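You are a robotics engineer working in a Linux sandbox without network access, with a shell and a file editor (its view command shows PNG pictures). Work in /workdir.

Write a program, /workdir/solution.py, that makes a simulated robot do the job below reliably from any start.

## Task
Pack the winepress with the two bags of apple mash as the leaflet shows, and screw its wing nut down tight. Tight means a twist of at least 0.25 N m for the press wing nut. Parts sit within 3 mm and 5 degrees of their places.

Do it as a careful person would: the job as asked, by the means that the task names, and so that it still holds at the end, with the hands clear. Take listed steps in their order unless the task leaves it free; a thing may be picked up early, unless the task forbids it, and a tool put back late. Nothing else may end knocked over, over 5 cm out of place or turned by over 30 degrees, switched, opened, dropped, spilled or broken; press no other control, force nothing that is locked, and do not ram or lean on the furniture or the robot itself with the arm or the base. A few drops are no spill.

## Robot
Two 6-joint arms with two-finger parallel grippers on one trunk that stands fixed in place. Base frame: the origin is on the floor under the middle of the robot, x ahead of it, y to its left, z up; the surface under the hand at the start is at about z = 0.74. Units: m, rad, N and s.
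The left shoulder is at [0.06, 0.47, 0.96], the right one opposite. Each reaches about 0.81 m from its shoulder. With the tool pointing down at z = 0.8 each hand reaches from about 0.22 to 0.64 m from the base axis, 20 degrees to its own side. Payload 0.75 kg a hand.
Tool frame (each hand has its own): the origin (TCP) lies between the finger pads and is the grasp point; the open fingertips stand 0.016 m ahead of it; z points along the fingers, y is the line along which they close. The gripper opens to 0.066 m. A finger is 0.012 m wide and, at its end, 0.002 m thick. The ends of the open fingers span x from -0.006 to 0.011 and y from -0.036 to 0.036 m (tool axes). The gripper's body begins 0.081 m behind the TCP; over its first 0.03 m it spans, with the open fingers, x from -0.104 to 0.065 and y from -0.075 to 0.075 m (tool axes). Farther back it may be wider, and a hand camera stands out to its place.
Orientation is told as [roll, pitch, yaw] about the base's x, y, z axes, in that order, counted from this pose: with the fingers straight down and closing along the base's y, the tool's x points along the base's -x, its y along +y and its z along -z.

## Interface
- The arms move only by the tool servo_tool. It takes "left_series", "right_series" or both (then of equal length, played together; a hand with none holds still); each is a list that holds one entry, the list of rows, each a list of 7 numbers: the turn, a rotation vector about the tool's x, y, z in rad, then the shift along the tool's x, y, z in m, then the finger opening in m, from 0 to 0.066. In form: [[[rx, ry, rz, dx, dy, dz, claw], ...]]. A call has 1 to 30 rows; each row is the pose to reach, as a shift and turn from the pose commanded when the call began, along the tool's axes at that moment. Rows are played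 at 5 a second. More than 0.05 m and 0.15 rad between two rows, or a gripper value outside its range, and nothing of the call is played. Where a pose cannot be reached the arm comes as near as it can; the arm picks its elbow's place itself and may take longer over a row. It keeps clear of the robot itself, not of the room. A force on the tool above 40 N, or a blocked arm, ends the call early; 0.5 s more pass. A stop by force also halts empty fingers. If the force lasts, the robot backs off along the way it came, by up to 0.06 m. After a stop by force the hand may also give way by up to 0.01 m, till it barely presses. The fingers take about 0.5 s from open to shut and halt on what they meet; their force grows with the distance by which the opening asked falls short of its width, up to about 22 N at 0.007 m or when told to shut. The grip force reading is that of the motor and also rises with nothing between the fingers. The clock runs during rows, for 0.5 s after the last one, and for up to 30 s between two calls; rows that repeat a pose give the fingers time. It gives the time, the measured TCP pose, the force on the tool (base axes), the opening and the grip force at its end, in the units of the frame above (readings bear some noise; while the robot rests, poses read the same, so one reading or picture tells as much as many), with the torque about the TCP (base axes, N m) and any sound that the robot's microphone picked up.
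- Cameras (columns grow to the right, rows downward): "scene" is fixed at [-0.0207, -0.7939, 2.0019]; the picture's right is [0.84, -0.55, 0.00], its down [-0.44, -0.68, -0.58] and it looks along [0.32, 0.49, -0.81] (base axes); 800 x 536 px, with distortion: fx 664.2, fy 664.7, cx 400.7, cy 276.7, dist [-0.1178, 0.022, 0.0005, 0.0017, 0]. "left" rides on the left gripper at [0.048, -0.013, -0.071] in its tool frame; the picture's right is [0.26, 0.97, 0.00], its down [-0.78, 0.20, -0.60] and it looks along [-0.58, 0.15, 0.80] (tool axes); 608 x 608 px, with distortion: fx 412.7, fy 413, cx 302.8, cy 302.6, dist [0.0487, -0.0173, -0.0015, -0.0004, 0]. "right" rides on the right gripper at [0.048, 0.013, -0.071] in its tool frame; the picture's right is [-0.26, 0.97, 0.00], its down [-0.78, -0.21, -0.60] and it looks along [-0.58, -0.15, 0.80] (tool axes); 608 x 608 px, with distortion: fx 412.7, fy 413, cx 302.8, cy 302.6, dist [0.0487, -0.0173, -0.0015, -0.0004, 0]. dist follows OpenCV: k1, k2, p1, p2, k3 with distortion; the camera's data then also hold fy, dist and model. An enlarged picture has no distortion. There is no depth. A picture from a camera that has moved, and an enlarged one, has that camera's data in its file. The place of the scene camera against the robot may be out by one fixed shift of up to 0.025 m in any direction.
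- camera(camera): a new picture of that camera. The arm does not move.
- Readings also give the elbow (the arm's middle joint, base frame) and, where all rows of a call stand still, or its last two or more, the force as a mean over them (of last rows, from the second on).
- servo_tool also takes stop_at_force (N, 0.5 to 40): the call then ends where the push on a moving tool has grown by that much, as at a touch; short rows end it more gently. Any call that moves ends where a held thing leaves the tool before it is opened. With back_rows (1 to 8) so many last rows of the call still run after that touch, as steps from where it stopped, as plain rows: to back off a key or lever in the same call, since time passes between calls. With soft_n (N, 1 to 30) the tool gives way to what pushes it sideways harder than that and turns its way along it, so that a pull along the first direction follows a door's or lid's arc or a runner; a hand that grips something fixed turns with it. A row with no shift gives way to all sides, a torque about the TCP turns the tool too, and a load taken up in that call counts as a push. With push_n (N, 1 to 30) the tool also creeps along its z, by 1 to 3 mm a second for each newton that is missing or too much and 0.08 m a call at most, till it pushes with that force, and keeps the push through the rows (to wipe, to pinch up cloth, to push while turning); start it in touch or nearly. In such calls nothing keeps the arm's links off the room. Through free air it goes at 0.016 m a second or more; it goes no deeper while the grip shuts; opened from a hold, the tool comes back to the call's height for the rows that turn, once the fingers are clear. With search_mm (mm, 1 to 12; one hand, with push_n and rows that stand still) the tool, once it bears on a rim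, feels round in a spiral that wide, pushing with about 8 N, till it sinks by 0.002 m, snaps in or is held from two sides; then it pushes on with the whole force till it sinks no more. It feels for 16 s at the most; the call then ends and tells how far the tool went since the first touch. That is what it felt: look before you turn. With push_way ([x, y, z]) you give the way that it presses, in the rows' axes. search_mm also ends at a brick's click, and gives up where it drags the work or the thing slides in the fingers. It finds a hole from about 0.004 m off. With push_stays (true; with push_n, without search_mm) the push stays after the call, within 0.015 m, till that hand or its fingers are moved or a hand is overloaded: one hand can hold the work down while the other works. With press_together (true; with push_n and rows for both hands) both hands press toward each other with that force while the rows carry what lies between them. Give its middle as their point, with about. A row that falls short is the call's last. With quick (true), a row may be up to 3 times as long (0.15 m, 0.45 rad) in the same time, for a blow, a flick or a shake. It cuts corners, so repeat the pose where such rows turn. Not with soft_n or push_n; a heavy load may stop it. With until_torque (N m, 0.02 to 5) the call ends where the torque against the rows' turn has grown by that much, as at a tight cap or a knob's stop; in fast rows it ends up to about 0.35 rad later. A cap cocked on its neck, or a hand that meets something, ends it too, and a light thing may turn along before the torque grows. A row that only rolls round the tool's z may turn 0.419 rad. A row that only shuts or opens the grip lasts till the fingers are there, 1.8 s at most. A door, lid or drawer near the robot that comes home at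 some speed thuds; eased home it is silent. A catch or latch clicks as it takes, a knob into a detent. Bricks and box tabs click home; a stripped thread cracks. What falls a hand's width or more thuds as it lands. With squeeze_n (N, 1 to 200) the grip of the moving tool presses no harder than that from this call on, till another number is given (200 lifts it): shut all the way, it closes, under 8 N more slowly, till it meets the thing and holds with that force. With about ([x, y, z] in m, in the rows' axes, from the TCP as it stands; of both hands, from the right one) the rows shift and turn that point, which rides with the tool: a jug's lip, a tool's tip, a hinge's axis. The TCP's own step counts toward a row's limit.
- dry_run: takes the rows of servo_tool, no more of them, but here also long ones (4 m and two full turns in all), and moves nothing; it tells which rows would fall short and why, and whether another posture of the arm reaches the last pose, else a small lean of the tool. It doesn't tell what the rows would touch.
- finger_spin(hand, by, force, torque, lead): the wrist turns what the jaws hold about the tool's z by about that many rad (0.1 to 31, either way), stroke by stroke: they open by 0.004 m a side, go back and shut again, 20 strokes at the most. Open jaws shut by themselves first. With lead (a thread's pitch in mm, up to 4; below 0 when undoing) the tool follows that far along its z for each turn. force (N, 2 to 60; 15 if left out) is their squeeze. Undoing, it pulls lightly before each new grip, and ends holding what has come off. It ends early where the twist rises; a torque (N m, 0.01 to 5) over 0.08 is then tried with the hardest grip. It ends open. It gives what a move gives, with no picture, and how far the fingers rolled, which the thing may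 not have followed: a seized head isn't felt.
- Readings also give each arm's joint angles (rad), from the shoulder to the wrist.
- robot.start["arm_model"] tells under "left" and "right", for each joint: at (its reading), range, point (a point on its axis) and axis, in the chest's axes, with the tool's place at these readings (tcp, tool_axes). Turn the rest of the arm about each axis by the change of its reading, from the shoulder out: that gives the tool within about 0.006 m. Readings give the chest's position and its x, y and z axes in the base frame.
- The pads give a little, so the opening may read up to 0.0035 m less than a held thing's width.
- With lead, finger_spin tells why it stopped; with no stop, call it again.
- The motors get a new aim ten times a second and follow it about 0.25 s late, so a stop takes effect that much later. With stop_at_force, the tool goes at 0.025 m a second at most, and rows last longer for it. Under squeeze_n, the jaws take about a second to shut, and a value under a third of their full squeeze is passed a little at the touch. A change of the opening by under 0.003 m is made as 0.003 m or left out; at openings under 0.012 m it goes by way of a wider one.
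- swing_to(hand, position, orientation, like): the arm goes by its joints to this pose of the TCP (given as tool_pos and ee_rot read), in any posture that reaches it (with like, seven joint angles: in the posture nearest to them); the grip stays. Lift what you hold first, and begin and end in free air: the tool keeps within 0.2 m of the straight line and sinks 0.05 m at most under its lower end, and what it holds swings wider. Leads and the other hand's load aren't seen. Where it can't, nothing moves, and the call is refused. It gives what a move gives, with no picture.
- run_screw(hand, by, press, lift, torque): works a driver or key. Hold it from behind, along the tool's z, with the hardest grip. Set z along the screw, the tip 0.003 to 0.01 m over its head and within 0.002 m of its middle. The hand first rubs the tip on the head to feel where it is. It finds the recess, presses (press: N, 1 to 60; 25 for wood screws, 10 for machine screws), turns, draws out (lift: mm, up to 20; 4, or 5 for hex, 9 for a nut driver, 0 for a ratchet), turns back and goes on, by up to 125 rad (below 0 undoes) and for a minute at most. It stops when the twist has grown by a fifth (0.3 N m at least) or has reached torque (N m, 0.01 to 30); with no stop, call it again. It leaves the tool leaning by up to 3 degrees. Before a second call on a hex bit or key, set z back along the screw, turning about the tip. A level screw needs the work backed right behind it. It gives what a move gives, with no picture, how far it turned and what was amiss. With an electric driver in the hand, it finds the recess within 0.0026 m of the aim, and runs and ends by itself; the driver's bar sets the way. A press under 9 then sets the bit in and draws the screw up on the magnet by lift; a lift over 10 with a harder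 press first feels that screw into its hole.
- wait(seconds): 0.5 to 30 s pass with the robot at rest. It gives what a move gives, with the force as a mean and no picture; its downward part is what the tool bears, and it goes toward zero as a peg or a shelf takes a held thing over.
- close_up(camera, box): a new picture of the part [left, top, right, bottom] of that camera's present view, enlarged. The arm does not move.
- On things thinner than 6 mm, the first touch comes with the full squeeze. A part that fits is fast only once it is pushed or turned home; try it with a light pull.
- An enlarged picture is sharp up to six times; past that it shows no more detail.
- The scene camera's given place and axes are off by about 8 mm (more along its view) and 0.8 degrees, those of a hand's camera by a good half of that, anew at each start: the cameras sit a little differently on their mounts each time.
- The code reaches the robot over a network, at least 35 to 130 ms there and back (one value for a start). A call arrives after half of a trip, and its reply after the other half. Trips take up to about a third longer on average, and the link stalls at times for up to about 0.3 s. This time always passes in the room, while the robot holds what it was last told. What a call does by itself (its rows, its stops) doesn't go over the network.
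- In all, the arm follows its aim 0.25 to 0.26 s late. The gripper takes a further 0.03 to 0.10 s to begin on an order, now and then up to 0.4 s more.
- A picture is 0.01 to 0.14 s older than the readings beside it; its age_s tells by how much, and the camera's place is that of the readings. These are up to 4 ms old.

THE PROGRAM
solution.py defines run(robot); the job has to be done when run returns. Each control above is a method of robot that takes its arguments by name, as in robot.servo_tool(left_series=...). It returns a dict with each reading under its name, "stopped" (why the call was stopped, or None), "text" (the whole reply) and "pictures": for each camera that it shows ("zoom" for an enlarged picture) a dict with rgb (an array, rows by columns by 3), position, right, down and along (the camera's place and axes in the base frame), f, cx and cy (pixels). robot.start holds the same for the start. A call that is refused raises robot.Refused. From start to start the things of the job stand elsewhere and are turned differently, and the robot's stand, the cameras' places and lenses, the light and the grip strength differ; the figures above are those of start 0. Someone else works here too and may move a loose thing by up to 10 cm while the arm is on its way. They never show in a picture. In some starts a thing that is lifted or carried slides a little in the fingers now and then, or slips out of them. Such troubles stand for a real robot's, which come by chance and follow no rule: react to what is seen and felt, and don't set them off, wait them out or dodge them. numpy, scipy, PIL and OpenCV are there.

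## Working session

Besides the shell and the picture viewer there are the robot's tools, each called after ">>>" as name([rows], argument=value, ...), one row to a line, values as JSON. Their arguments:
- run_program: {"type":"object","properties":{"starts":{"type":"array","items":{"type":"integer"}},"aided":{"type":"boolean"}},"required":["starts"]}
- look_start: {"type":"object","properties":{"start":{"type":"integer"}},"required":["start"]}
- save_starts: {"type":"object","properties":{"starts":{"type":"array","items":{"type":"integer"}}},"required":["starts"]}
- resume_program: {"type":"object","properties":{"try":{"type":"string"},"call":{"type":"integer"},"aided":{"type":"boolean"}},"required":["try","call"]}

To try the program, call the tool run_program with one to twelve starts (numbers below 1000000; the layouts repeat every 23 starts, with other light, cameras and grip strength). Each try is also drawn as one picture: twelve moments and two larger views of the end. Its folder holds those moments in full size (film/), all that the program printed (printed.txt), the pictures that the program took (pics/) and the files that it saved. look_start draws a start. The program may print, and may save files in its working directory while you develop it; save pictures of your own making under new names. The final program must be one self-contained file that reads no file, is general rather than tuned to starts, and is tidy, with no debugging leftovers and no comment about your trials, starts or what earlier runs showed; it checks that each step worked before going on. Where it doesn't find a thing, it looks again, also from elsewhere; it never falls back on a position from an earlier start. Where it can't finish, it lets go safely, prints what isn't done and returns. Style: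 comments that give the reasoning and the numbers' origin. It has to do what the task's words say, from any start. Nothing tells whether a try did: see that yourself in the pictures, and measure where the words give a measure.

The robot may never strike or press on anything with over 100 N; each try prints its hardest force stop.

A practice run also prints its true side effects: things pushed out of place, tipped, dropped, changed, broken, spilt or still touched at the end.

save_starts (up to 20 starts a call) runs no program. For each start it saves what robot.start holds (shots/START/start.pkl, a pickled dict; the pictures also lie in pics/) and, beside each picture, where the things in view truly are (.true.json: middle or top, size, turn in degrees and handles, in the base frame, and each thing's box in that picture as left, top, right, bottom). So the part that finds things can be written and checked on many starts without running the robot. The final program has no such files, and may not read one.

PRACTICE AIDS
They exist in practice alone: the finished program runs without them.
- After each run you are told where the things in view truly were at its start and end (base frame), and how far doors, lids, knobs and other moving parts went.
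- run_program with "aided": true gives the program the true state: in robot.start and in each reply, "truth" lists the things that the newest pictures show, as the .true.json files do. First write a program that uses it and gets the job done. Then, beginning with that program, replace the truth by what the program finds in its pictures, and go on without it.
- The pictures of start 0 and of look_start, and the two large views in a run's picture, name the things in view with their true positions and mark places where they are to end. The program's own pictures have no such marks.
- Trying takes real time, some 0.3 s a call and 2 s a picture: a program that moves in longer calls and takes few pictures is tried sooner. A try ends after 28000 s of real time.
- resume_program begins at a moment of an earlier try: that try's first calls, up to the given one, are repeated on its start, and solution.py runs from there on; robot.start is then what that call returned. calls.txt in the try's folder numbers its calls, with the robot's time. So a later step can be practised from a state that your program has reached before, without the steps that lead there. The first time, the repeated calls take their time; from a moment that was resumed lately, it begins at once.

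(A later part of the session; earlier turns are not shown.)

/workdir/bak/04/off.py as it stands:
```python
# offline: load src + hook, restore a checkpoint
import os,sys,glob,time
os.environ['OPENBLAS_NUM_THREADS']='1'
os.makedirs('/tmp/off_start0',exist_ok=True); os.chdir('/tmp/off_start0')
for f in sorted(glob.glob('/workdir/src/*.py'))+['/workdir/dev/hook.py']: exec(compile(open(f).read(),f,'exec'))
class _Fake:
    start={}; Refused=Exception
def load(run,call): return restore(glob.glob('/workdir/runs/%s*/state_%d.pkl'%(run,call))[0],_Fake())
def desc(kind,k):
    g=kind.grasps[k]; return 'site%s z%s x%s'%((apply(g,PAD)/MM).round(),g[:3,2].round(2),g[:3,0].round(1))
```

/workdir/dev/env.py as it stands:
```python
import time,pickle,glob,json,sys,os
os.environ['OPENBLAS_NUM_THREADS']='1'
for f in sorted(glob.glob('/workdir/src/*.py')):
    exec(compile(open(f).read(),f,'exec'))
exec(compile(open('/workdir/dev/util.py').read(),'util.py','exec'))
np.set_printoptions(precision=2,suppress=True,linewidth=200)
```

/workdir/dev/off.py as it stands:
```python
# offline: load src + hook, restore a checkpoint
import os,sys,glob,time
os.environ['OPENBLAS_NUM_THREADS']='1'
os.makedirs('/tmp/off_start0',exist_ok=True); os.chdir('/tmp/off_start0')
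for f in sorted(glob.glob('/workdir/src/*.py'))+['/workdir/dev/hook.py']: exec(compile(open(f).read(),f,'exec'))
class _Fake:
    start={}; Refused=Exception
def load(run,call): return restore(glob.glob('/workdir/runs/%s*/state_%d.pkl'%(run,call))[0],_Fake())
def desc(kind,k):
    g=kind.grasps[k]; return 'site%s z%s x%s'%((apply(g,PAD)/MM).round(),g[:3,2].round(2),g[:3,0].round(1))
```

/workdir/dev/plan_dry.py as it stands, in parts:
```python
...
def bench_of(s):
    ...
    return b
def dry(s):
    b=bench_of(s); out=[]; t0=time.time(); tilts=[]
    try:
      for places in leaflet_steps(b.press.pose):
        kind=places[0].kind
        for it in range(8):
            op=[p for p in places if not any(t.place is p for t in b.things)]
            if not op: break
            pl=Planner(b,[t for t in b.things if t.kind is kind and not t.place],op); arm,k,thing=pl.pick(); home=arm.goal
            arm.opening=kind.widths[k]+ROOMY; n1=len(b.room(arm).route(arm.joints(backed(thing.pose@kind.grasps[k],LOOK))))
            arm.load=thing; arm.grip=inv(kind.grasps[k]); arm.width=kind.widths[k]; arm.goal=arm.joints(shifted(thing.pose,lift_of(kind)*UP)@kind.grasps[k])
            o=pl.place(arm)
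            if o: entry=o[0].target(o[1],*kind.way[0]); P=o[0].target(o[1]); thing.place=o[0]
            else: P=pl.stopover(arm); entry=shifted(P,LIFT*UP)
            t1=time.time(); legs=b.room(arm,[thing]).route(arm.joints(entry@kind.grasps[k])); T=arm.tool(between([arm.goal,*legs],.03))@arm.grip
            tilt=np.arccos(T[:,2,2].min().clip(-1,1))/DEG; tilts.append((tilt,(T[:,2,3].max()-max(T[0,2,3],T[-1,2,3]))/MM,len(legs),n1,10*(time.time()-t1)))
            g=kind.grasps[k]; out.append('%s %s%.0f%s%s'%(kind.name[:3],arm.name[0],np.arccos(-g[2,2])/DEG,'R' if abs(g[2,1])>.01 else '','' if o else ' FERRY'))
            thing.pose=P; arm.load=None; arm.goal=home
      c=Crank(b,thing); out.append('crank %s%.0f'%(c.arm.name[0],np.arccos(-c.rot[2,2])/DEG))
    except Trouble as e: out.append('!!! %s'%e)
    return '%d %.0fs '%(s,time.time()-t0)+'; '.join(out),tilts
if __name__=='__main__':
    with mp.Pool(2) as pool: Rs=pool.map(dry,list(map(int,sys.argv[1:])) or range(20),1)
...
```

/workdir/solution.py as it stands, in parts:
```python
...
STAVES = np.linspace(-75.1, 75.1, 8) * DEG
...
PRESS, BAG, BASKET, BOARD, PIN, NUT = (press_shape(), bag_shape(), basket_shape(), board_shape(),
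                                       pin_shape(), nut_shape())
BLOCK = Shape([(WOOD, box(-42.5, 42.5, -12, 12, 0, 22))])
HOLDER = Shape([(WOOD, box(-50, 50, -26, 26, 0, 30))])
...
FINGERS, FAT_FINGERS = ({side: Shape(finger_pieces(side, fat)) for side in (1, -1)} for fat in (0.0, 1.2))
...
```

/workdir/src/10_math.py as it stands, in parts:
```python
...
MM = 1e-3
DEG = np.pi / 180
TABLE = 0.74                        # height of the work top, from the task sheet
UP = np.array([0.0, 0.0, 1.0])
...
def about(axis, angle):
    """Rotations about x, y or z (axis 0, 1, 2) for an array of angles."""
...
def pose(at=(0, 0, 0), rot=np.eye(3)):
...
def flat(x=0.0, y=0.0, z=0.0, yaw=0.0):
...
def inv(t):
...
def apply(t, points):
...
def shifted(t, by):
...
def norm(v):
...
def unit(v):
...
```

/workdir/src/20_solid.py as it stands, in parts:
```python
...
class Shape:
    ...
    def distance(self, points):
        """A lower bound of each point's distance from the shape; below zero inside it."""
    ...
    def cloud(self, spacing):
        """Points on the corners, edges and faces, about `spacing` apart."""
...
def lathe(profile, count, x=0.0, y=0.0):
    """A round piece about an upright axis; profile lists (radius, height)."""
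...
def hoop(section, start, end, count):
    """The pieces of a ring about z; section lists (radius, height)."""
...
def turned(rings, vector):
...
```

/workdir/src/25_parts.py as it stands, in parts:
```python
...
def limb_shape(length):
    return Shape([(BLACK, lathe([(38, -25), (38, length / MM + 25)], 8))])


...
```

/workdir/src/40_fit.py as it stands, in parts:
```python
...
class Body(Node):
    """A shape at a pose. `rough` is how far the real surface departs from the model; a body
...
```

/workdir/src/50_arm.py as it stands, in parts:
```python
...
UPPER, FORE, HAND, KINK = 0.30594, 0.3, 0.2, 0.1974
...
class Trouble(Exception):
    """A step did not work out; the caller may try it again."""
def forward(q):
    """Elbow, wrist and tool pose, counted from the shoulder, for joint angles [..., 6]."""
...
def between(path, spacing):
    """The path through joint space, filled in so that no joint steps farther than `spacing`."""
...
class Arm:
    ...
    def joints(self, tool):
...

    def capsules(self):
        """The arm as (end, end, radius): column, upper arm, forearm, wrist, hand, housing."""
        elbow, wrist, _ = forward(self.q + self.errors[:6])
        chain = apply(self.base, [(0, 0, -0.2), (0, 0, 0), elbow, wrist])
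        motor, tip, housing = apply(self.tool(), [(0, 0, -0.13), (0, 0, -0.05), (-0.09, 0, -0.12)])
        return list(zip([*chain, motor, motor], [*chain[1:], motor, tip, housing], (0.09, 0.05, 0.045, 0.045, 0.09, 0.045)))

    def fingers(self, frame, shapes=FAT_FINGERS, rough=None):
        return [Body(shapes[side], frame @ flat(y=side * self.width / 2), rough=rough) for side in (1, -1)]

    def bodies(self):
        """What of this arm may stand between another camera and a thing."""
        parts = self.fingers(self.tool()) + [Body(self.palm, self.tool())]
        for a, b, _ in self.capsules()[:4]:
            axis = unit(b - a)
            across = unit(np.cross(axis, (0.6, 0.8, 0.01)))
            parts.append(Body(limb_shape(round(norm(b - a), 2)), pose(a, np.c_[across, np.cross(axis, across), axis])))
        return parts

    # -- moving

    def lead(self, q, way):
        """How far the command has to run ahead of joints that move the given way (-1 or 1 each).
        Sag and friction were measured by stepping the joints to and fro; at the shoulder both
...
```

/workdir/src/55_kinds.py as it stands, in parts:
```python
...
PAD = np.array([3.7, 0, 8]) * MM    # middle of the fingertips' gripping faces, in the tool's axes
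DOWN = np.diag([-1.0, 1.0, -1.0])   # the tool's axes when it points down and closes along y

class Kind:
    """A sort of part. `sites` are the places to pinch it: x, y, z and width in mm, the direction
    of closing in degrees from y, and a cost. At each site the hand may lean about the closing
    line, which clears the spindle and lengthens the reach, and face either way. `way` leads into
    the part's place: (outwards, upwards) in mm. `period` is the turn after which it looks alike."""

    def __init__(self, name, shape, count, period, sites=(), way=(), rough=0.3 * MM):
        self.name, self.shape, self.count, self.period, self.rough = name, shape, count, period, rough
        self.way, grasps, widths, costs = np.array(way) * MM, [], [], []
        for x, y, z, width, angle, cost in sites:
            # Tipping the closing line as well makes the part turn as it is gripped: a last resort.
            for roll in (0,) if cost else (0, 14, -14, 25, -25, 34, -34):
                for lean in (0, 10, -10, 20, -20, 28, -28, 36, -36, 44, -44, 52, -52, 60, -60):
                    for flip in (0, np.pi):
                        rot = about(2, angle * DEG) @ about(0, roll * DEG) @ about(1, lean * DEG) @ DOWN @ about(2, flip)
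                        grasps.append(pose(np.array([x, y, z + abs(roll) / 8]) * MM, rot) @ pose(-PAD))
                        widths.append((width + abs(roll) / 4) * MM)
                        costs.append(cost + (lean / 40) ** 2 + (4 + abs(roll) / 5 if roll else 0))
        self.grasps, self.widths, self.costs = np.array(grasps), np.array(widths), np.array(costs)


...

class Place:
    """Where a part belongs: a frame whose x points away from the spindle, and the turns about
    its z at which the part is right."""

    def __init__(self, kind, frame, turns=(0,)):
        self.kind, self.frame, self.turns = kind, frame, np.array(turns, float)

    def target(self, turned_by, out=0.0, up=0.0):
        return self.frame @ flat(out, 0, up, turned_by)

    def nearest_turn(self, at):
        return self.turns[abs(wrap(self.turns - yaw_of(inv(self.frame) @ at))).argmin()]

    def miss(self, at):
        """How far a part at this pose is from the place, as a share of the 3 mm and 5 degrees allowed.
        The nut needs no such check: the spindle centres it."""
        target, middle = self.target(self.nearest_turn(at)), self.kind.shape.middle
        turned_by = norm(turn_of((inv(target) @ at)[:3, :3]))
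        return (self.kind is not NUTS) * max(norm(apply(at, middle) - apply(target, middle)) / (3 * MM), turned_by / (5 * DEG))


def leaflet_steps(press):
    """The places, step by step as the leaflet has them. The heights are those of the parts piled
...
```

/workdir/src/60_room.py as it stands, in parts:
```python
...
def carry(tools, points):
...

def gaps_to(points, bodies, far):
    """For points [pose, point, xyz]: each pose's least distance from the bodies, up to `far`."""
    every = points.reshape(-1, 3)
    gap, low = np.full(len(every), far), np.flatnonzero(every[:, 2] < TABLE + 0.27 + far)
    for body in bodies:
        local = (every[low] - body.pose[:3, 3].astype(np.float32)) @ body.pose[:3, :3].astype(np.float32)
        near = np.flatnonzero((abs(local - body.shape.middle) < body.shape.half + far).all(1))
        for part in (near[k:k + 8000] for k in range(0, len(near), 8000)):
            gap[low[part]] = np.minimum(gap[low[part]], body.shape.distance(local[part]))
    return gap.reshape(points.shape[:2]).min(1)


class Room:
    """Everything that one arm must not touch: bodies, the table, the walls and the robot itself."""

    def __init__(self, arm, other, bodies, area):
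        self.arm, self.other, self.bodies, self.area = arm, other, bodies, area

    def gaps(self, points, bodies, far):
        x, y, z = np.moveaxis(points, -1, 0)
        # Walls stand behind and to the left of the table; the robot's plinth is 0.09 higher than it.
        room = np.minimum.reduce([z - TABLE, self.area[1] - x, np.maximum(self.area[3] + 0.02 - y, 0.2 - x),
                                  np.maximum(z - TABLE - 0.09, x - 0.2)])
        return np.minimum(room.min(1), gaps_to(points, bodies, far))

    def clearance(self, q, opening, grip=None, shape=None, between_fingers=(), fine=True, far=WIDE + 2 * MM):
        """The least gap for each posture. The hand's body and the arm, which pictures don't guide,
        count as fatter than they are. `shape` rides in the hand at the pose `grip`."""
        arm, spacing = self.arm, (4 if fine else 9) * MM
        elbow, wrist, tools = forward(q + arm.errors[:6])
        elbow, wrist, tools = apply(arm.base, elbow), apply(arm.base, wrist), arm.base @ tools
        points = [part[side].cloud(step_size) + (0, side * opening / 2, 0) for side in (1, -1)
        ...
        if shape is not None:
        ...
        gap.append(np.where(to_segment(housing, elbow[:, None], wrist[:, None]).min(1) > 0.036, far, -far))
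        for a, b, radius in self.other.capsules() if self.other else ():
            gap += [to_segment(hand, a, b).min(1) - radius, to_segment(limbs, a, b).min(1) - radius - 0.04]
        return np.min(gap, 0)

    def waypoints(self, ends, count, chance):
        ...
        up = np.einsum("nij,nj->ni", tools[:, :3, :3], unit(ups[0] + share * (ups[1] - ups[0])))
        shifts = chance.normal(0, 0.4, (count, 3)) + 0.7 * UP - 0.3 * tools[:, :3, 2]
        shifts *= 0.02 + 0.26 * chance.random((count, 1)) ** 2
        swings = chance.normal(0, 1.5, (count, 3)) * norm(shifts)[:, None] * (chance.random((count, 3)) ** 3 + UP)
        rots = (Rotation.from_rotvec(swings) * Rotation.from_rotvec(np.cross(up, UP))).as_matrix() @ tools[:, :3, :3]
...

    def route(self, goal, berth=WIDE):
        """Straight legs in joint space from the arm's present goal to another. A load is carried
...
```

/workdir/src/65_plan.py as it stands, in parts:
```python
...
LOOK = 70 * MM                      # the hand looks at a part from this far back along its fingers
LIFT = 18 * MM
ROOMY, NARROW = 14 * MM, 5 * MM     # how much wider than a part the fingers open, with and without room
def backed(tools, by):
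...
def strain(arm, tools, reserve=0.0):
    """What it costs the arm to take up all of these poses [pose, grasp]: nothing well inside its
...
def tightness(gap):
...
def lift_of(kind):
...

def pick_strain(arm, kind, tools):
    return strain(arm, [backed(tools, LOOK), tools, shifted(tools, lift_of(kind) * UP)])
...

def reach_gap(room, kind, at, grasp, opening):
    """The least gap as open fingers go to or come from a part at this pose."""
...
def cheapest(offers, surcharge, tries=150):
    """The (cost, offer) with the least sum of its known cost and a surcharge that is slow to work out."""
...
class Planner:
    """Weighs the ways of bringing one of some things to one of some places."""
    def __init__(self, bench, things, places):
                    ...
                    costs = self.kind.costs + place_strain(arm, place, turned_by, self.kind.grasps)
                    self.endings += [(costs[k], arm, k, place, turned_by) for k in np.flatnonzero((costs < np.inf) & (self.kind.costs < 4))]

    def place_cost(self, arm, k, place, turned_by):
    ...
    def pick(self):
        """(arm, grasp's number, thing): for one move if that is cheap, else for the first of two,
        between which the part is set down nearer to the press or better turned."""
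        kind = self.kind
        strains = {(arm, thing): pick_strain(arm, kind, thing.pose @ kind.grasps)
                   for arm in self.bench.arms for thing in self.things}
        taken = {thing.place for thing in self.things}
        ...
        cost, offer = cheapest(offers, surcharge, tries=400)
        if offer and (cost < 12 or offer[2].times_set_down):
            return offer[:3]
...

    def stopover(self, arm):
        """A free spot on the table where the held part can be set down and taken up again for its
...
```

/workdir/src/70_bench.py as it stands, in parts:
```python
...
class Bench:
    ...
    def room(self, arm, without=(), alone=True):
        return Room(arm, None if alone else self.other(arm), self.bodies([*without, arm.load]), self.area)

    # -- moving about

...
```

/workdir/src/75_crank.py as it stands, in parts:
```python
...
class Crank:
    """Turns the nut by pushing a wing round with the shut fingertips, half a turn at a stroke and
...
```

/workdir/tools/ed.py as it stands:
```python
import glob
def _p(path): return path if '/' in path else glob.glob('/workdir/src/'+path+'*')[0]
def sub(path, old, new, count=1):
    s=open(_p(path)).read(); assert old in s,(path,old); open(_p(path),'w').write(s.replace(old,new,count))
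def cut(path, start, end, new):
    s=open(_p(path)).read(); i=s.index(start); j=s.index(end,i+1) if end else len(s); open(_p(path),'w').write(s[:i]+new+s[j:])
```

View /workdir/v/m.png

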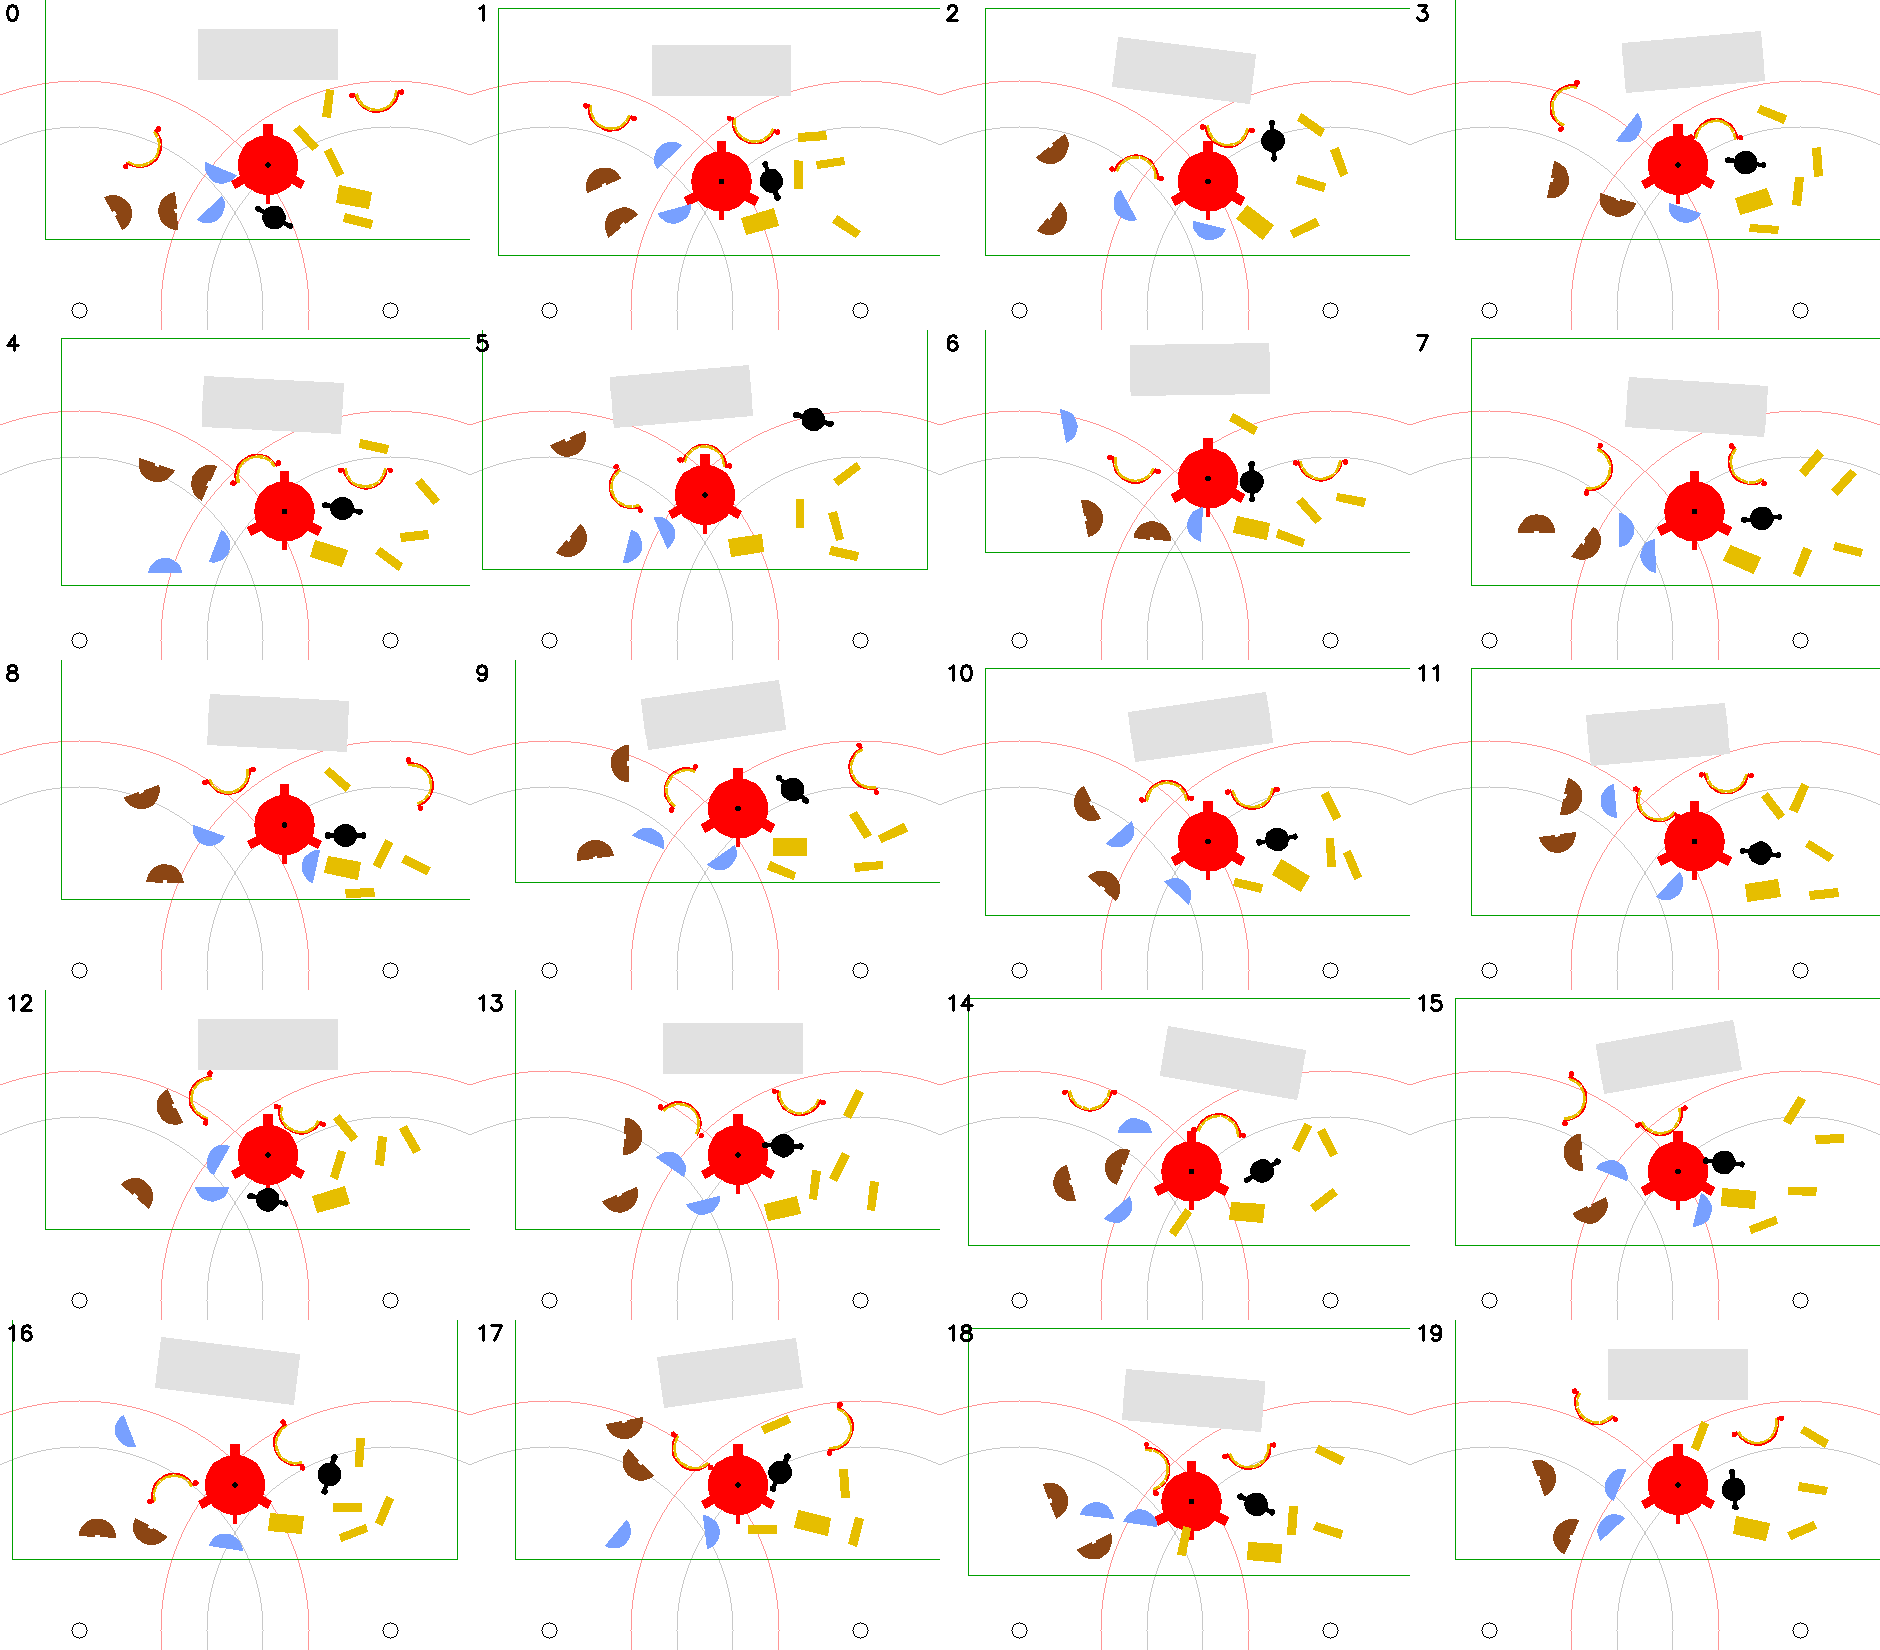

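```bash
cd /workdir && python3 - <<'EOF'
import sys; sys.path.insert(0,'/workdir/tools')
from ed import *
cut('55','class Kind:','class Place:','''LEANS = np.r_[0, 10, -10, np.arange(20, 181, 8), -np.arange(20, 180, 8)]
ALONG_X, ALONG_Y, ALONG_Z = about(2, np.pi / 2), np.eye(3), about(0, np.pi / 2)     # ways for the fingers to close


class Kind:
    """A sort of part. `sites` are the places to pinch it: point and width in mm, way of closing
    and a cost; `spare` ones serve only when it has fallen over. At each site the hand may lean
    about the closing line, which clears the spindle and lengthens the reach, and face either way.
    `way` leads into the part's place: (outwards, upwards) in mm. `period` is the turn after which
    it looks alike."""

    def __init__(self, name, shape, count, period, sites=(), spare=(), way=(), rough=0.3 * MM):
        self.name, self.shape, self.count, self.period, self.rough = name, shape, count, period, rough
        self.way, rows = np.array(way) * MM, []
        for index, (point, width, axes, cost) in enumerate([*sites, *spare]):
            # Tipping the closing line as well makes the part turn as it is gripped: a last resort.
            for roll in (0,) if cost else (0, 14, -14, 25, -25, 34, -34):
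                for lean in LEANS[abs(LEANS) <= 60] if roll else LEANS:
                    for flip in (0, np.pi):
                        rot = axes @ about(0, roll * DEG) @ about(1, lean * DEG) @ DOWN @ about(2, flip)
                        rows.append((pose((point + abs(roll) / 8 * UP) * MM, rot) @ pose(-PAD), axes[:, 1] * np.cos(flip),
                                     (width + abs(roll) / 4) * MM, cost + (4 + abs(roll) / 5 if roll else 0),
                                     index < len(sites) and abs(lean) <= 60, roll == 0))
        if rows:
            self.grasps, self.normals, self.widths, self.costs, self.usual, self.true = map(np.array, zip(*rows))


def bag_site(along, height):
    back = np.sqrt(53 ** 2 - max(abs(along) - 5, 0) ** 2)
    return ((9 + back) / 2, along, height), back - 9, ALONG_X, abs(along) / 20 + abs(height - 50) / 20


def stave_site(angle, height, cost, thickness=9.9):
    return about(2, angle) @ (57.3 + thickness / 2, 0, height), thickness, about(2, angle) @ ALONG_X, cost


BAGS = Kind("bag", BAG, 2, 2 * np.pi, [bag_site(y, z) for y in (0, 16, -16, 21, -21) for z in (50, 56)],
            [bag_site(y, z) for y in (0, 21, -21) for z in (14, 34)], [(14, 40), (7, 5), (0, 3)], rough=0.9 * MM)
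# The fingers take a stave's top, where they stay above the bag and the outer one bears on the hoop.
BASKETS = Kind("basket half", BASKET, 2, 2 * np.pi, [stave_site(a, 86, round(abs(a) - 0.19, 1) * 1.5) for a in STAVES[1:-1]],
               [stave_site(a, 8, 1 + abs(a), 7.7) for a in STAVES] + [stave_site(a, z, 2, 7.7) for a in STAVES[::7] for z in (42, 52)],
               [(9, 95), (9, 20), (0, 3)])
PINS = Kind("pin", PIN, 2, np.pi, [((0, 0, 13), 8, ALONG_Y, 0), ((0, 0, 12), 32, ALONG_X, 0.3)],
            [((0, y, 9), 32, ALONG_X, 1) for y in (5, -5)], [(0, 42), (0, 27)])
BOARDS = Kind("board", BOARD, 2, 2 * np.pi, [((28.3, y, 24.5), 17.7, ALONG_X, abs(y) / 25) for y in (0, 12, -12, 22, -22)],
              [((32, 0, 6), 46, ALONG_X, 1)] + [((x, y, 7), 14, ALONG_Z, 1) for x, y in ((48, 0), (10, 26), (10, -26))],
              [(14, 30), (0, 17), (0, 3)])
BLOCKS = Kind("block", BLOCK, 4, np.pi, [((x, 0, 14), 24, ALONG_Y, (x / 22) ** 2) for x in (0, 14, -14, 22, -22, 33, -33)],
              [((x, y, 11), 22, ALONG_Z, 0.5) for x in (22, -22, 32, -32) for y in (2, -2)], [(8, 25), (0, 3)])
NUTS = Kind("wing nut", NUT, 1, np.pi, [((0, 0, 22), 31.2, about(2, a * DEG), abs(a) / 30) for a in (0, 15, -15, 30, -30)],
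            [((x, 0, 22), 10.8, ALONG_Y, 3) for x in (42, -42)], [(0, 28), (0, 11)])
HOLDERS = Kind("pin holder", HOLDER, 1, np.pi)
KINDS = (BAGS, BASKETS, BOARDS, BLOCKS, NUTS, HOLDERS)


class Thing(Body):
    """A loose part; `place` is the place in the press that it has been put to, if any. One that
    has turned up somewhere new is in doubt till a hand's camera has shown how it lies."""

    def __init__(self, kind, at):
        super().__init__(kind.shape, at, rough=kind.rough)
        self.kind, self.place, self.in_doubt = kind, None, False
        self.resting, self.times_put, self.times_moved = False, 0, 0

    @property
    def middle(self):
        return apply(self.pose, self.shape.middle)

    @property
    def upright(self):
        return self.pose[2, 2] > np.cos(12 * DEG)


''')
# ---- room
cut('60','def gaps_to','    def gaps(','''def gaps_to(points, bodies, far):
    """For points [pose, point, xyz]: each pose's least distance from the bodies, up to `far`."""
    gap, centres = np.full(points.shape[:2], far), points.mean(1)
    spans = norm(points - centres[:, None]).max(1)
    for body in bodies:
        shape = body.shape
        close = np.flatnonzero(norm(centres - apply(body.pose, shape.middle)) < spans + shape.radius + far)
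        local = (points[close] - body.pose[:3, 3].astype(np.float32)) @ body.pose[:3, :3].astype(np.float32)
        rows, columns = np.nonzero((abs(local - shape.middle) < shape.half + far).all(2))
        for part in (slice(k, k + 8000) for k in range(0, len(rows), 8000)):
            cells = close[rows[part]], columns[part]
            gap[cells] = np.minimum(gap[cells], shape.distance(local[rows[part], columns[part]]))
    return gap.min(1)


class Room:
    """Everything that one arm must not touch: bodies, the table, the walls and the robot itself."""

    def __init__(self, arm, bodies, area):
        self.arm, self.bodies, self.area = arm, bodies, area

''')
cut('60','        for a, b, radius in self.other.capsules()','        return np.min(gap, 0)','')
sub('60','''        shifts = chance.normal(0, 0.4, (count, 3)) + 0.7 * UP - 0.3 * tools[:, :3, 2]
''','''        shifts = chance.normal(0, 0.4, (count, 3)) + 0.7 * UP - 0.3 * tools[:, :3, 2]
        shifts[::4, 2] = 0                      # for a way out from under something
''')
cut('50','    def capsules(self):','    # -- moving','''    def fingers(self, frame, shapes=FAT_FINGERS, rough=None):
        return [Body(shapes[side], frame @ flat(y=side * self.width / 2), rough=rough) for side in (1, -1)]

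    def bodies(self, q=None):
        """The arm as the other one has to reckon with it, and as it may stand in a camera's way."""
        q = self.q if q is None else q
        tool, (elbow, wrist, _) = self.tool(q), forward(q + self.errors[:6])
        chain = [*apply(self.base, [(0, 0, -0.2), (0, 0, 0), elbow, wrist]), apply(tool, (0, 0, -0.15))]
        parts = self.fingers(tool) + [Body(self.palm, tool)]
        for a, b in zip(chain, chain[1:]):
            axis = unit(b - a)
            across = unit(np.cross(axis, (0.6, 0.8, 0.01)))
            parts.append(Body(limb_shape(round(norm(b - a), 2)), pose(a, np.c_[across, np.cross(axis, across), axis])))
        return parts

''')
sub('25','lathe([(38, -25), (38, length / MM + 25)], 8)','lathe([(42, -25), (42, length / MM + 25)], 8)')
sub('70','return Room(arm, None if alone else self.other(arm), self.bodies([*without, arm.load]), self.area)',
 'return Room(arm, self.bodies([*without, arm.load]) + ([] if alone else self.other(arm).bodies()), self.area)')
# ---- planner
cut('65','def pick_strain','def reach_gap','''def leaning(tools, most):
    """What it costs that the hand leans: its camera then sees less, and the part pivots sooner."""
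    lean = np.arccos(np.clip(-tools[..., 2, 2], -1, 1))
    return np.where(lean < most, 0.7 * (lean / (40 * DEG)) ** 2, np.inf)


def pick_strain(arm, kind, tools):
    return strain(arm, [backed(tools, LOOK), tools, shifted(tools, lift_of(kind) * UP)]) + leaning(tools, 90 * DEG)


def place_strain(arm, place, turned_by, grasps, reserve=0.0):
    tools = [place.target(turned_by, out, up) @ grasps for out, up in (*place.kind.way, (0, 0))]
    twists = (15 * DEG, 30 * DEG, 45 * DEG) if place.kind is NUTS else ()       # to start its thread
    tools += [place.target(turned_by - twist) @ grasps for twist in twists]
    return strain(arm, tools + [backed(tools[-1], LOOK)], reserve) + leaning(tools[0], (62 + 12 * reserve) * DEG)


''')
sub('65','(costs < np.inf) & (self.kind.costs < 4))]','(costs < np.inf) & self.kind.true)]')
sub('65','''        strains = {(arm, thing): pick_strain(arm, kind, thing.pose @ kind.grasps)
''','''        strains = {(arm, thing): np.where(kind.usual | (not thing.upright), pick_strain(arm, kind, thing.pose @ kind.grasps), np.inf)
''')
sub('65','offer[2].times_set_down','offer[2].times_moved')
sub('65','''between which the part is set down nearer to the press or better turned."""''','''between which the part is set down nearer to the press or changes hands."""''')
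cut('65','    def stopover',None,'''    def free_spots(self, arm, attitude):
        """Poses on the table, with their costs, at which this hand can set its load down in that attitude."""
        kind, area = self.kind, self.bench.area
        x, y, yaw = (v.ravel() for v in np.meshgrid(np.arange(area[0] + 0.04, 0.66, 0.02), np.arange(-0.45, 0.45, 0.02),
                                                    np.arange(24) * 15 * DEG))
        corners = kind.shape.corners @ attitude.T
        foot = np.r_[(attitude @ kind.shape.middle)[:2], corners[:, 2].min()]
        poses = pose(np.c_[x, y, np.full(x.size, TABLE)], about(2, yaw)) @ pose(-foot, attitude)
        costs = pick_strain(arm, kind, poses @ inv(arm.grip))
        costs += 2 * norm(poses[:, :2, 3] - arm.load.pose[:2, 3]) + 3 * norm(poses[:, :2, 3] - self.bench.press.pose[:2, 3])
        poses, costs = poses[costs < np.inf], costs[costs < np.inf]
        for points in (kind.shape.cloud(30 * MM)[::4], kind.shape.cloud(14 * MM)):
            spread = carry(poses, points)
            free = (spread[..., 0].min(1) > area[0] + 0.02) & (gaps_to(spread, self.bench.bodies([arm.load]), 0.012) > 0.01)
            poses, costs = poses[free], costs[free]
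        # There has to be room above too: under the dish a part would fit, but not the hand.
        roomy = norm(carry(poses, kind.shape.middle[None])[:, 0, :2] - self.bench.press.pose[:2, 3]) > 0.13
        return poses[roomy], costs[roomy]

    def stopover(self, arm, attitude=np.eye(3)):
        """A free spot where the held part can be set down and taken up again for its place. Failing
        that, the one most easily reached, from where it can be moved on once more; or None."""
        kind, room, (poses, down) = self.kind, self.bench.room(arm), self.free_spots(arm, attitude)

        @lru_cache(None)
        def set_down(n):
            return tightness(reach_gap(room, kind, poses[n], inv(arm.grip), arm.width + ROOMY))

        def surcharge(n, taker, k):
            if set_down(n) == np.inf:
                return np.inf
            opening = kind.widths[k] + ROOMY
            return set_down(n) + tightness(reach_gap(self.bench.room(taker, [arm.load]), kind, poses[n], kind.grasps[k], opening))

        onward, served = [], 0
        for cost, taker, k, place, turned_by in sorted(self.endings, key=lambda ending: ending[0]):
            if served == 20 or not kind.usual[k] or not len(poses):
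                continue
            costs = cost + down + pick_strain(taker, kind, poses @ kind.grasps[k])
            if (costs < np.inf).any() and self.place_cost(taker, k, place, turned_by) < np.inf:
                costs += self.place_cost(taker, k, place, turned_by)
                onward += [(costs[n], n, taker, k) for n in np.argsort(costs)[:120:4] if costs[n] < np.inf]
                served += 1
        nearer = [(down[n], n) for n in np.argsort(down)[::7]]
        offer = cheapest(onward, surcharge, tries=400)[1] or cheapest(nearer, set_down, tries=400)[1]
        return offer and poses[offer[0]]

    def meeting(self, giver):
        """(pose in mid-air, grasp's number) for the other hand to take the part over, or None.
        Best is a grasp with which it can go on to a place; else one with which it can stand it up."""
        kind, taker, chance = self.kind, self.bench.other(giver), np.random.default_rng(0)
        spots = chance.uniform((0.24, -0.12, TABLE + 0.16), (0.5, 0.12, TABLE + 0.5), (12000, 3))
        given = pose(spots, Rotation.from_quat(chance.normal(size=(len(spots), 4))).as_matrix())
        giving = strain(giver, [given, backed(given, LOOK)]) + 5 * (spots[:, 2] - TABLE)
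        given, giving = given[giving < np.inf], giving[giving < np.inf]
        poses, onward = given @ giver.grip, np.where(kind.usual & kind.true, kind.costs + 12, np.inf)
        for cost, arm, k, place, turned_by in sorted(self.endings, key=lambda ending: ending[0])[:300]:
            if arm is taker and kind.usual[k]:
                onward[k] = min(onward[k], cost + self.place_cost(arm, k, place, turned_by))
        onward += leaning(kind.grasps, 90 * DEG)

        def surcharge(n, k):
            cost = 0
            for arm, grasp, width, other, tool in ((taker, kind.grasps[k], kind.widths[k], giver, given[n]),
                                                   (giver, inv(giver.grip), giver.width, taker, poses[n] @ kind.grasps[k])):
                hand = other.bodies(other.joints(tool), kind.widths[k] if other is taker else None)
                room = Room(arm, self.bench.bodies([giver.load]) + hand, self.bench.area)
                cost += 2 * tightness(reach_gap(room, kind, poses[n], grasp, width + NARROW + 2 * MM) - MM)
            return cost

        offers = []
        for k in np.flatnonzero(onward < np.inf):
            taken = poses @ kind.grasps[k]
            costs = onward[k] + giving + strain(taker, [backed(taken, LOOK), taken])
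            offers += [(costs[n], n, k) for n in np.argsort(costs)[:9:4] if costs[n] < np.inf]
        offer = cheapest(offers, surcharge, tries=600)[1]
        return offer and (poses[offer[0]], offer[1])
''')
sub('50','''    def fingers(self, frame, shapes=FAT_FINGERS, rough=None):
        return [Body(shapes[side], frame @ flat(y=side * self.width / 2), rough=rough) for side in (1, -1)]

    def bodies(self, q=None):''','''    def fingers(self, frame, shapes=FAT_FINGERS, rough=None, width=None):
        return [Body(shapes[side], frame @ flat(y=side * (width or self.width) / 2), rough=rough) for side in (1, -1)]

    def bodies(self, q=None, width=None):''')
sub('50','parts = self.fingers(tool) + [Body(self.palm, tool)]','parts = self.fingers(tool, width=width) + [Body(self.palm, tool)]')
cut('dev/plan_dry.py','def dry(s)','if __name__','''def bring(b,op,out,tilts):
    kind=op[0].kind; pl=Planner(b,[t for t in b.things if t.kind is kind and not t.place],op); arm,k,thing=pl.pick()
    def grab(arm,k):
        arm.opening=kind.widths[k]+ROOMY; n1=len(b.room(arm,alone=False).route(arm.joints(backed(thing.pose@kind.grasps[k],LOOK))))
        arm.load=thing; arm.grip=inv(kind.grasps[k]); arm.width=kind.widths[k]; g=thing.pose@kind.grasps[k]
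        out.append('%s %s%.0f%s'%(kind.name[:3],arm.name[0],np.arccos(-g[2,2])/DEG,'' if kind.true[k] else 'R')); return n1
    def go(arm,entry):
        t1=time.time(); legs=b.room(arm,alone=False).route(arm.joints(entry@inv(arm.grip))); T=arm.tool(between([arm.goal,*legs],.03))@arm.grip
        tilts.append((np.arccos(T[:,2,2].min().clip(-1,1))/DEG,(T[:,2,3].max()-max(T[0,2,3],T[-1,2,3]))/MM,len(legs),10*(time.time()-t1))); arm.q=arm.goal=legs[-1]
    grab(arm,k); arm.q=arm.goal=arm.joints(shifted(thing.pose,lift_of(kind)*UP)@kind.grasps[k])
    for _ in range(4):
        o=pl.place(arm)
        if o: go(arm,o[0].target(o[1],*kind.way[0])); thing.pose=o[0].target(o[1]); thing.place=o[0]; break
        thing.times_moved+=1; P=None if kind is PINS else pl.stopover(arm)
        if P is not None: go(arm,shifted(P,LIFT*UP)); thing.pose=P; out[-1]+=' FERRY'; break
        m=pl.meeting(arm)
        if m is None: raise Trouble('no meeting')
        go(arm,m[0]); thing.pose=m[0]; out[-1]+=' HAND z%.2f'%(m[0][2,3]-TABLE); taker=b.other(arm); grab(taker,m[1]); taker.q=taker.goal=taker.joints(m[0]@kind.grasps[m[1]])
        arm.goal=arm.q=arm.joints(backed(arm.tool(),LOOK)); arm.load=None; b.room(arm,alone=False).route(arm.parked); arm.q=arm.goal=arm.parked; arm=taker
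    arm.load=None; arm.q=arm.goal=arm.parked
def dry(s):
    b=bench_of(s); out=[]; t0=time.time(); tilts=[]
    try:
      for places in leaflet_steps(b.press.pose):
        for it in range(8):
            op=[p for p in places if not any(t.place is p for t in b.things)]
            if op: bring(b,op,out,tilts)
      c=Crank(b,[t for t in b.things if t.kind is NUTS][0]); out.append('crank %s%.0f'%(c.arm.name[0],np.arccos(-c.rot[2,2])/DEG))
    except Trouble as e: out.append('!!! %s'%e)
    return '%d %.0fs '%(s,time.time()-t0)+'; '.join(out),tilts
''')
EOF
time python3 dev/plan_dry.py 14 16 18 19 6 17 | cut -c1-260
```

```text
14 10s bag l36; bag l20; bas r36; bas l36; pin r10; pin r44; boa l28; boa l44; blo r28; blo r28; blo r20; blo r0 FERRY; blo r28; win r28; crank r24
16 7s bag l44; bag l20 FERRY; bag l28; bas r28; bas l36; pin r20; pin r0; !!! no meeting
18 27s bag l28; bag r28; bas r28; bas l20 FERRY; bas r36; pin r10; pin r44; boa l28; boa l36; blo r28; blo r28; blo r20; blo r28; win r20; crank r24
19 23s bag l0 FERRY; bag r20; bag l10 FERRY; bag r28; bas r28; bas l52 FERRY; bas r28; pin r10; pin r36; boa l52; boa l0 FERRY; boa r28; blo r28; blo r28; blo r20; blo r27R FERRY; blo r28; win r20; crank r24
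6 15s bag r28; bag l36 FERRY; bag r44; bas r28; bas l20 FERRY; bas r52; pin r20; pin r44; boa r44; boa l0 FERRY; boa r28; blo r28; blo r36; blo r28; blo r52; win r28; crank r32
17 26s bag r20; bag l0 FERRY; bag r28; bas r28; bas l52; pin r10; pin r36; boa l10 FERRY; boa r28; boa l31R FERRY; boa r28; blo r28; blo r28; blo r20; blo r25R FERRY; blo r28; win r36; crank r24
tilt, extra height percentiles 50 75 90 100 [[  6.  10.  20.  51.]
 [ 83. 109. 139. 195.]
 [  3.   4.   5.   6.]
 [  3.   5.  13.  81.]]
real	1m0.731s
user	1m47.616s
sys	0m1.590s
```

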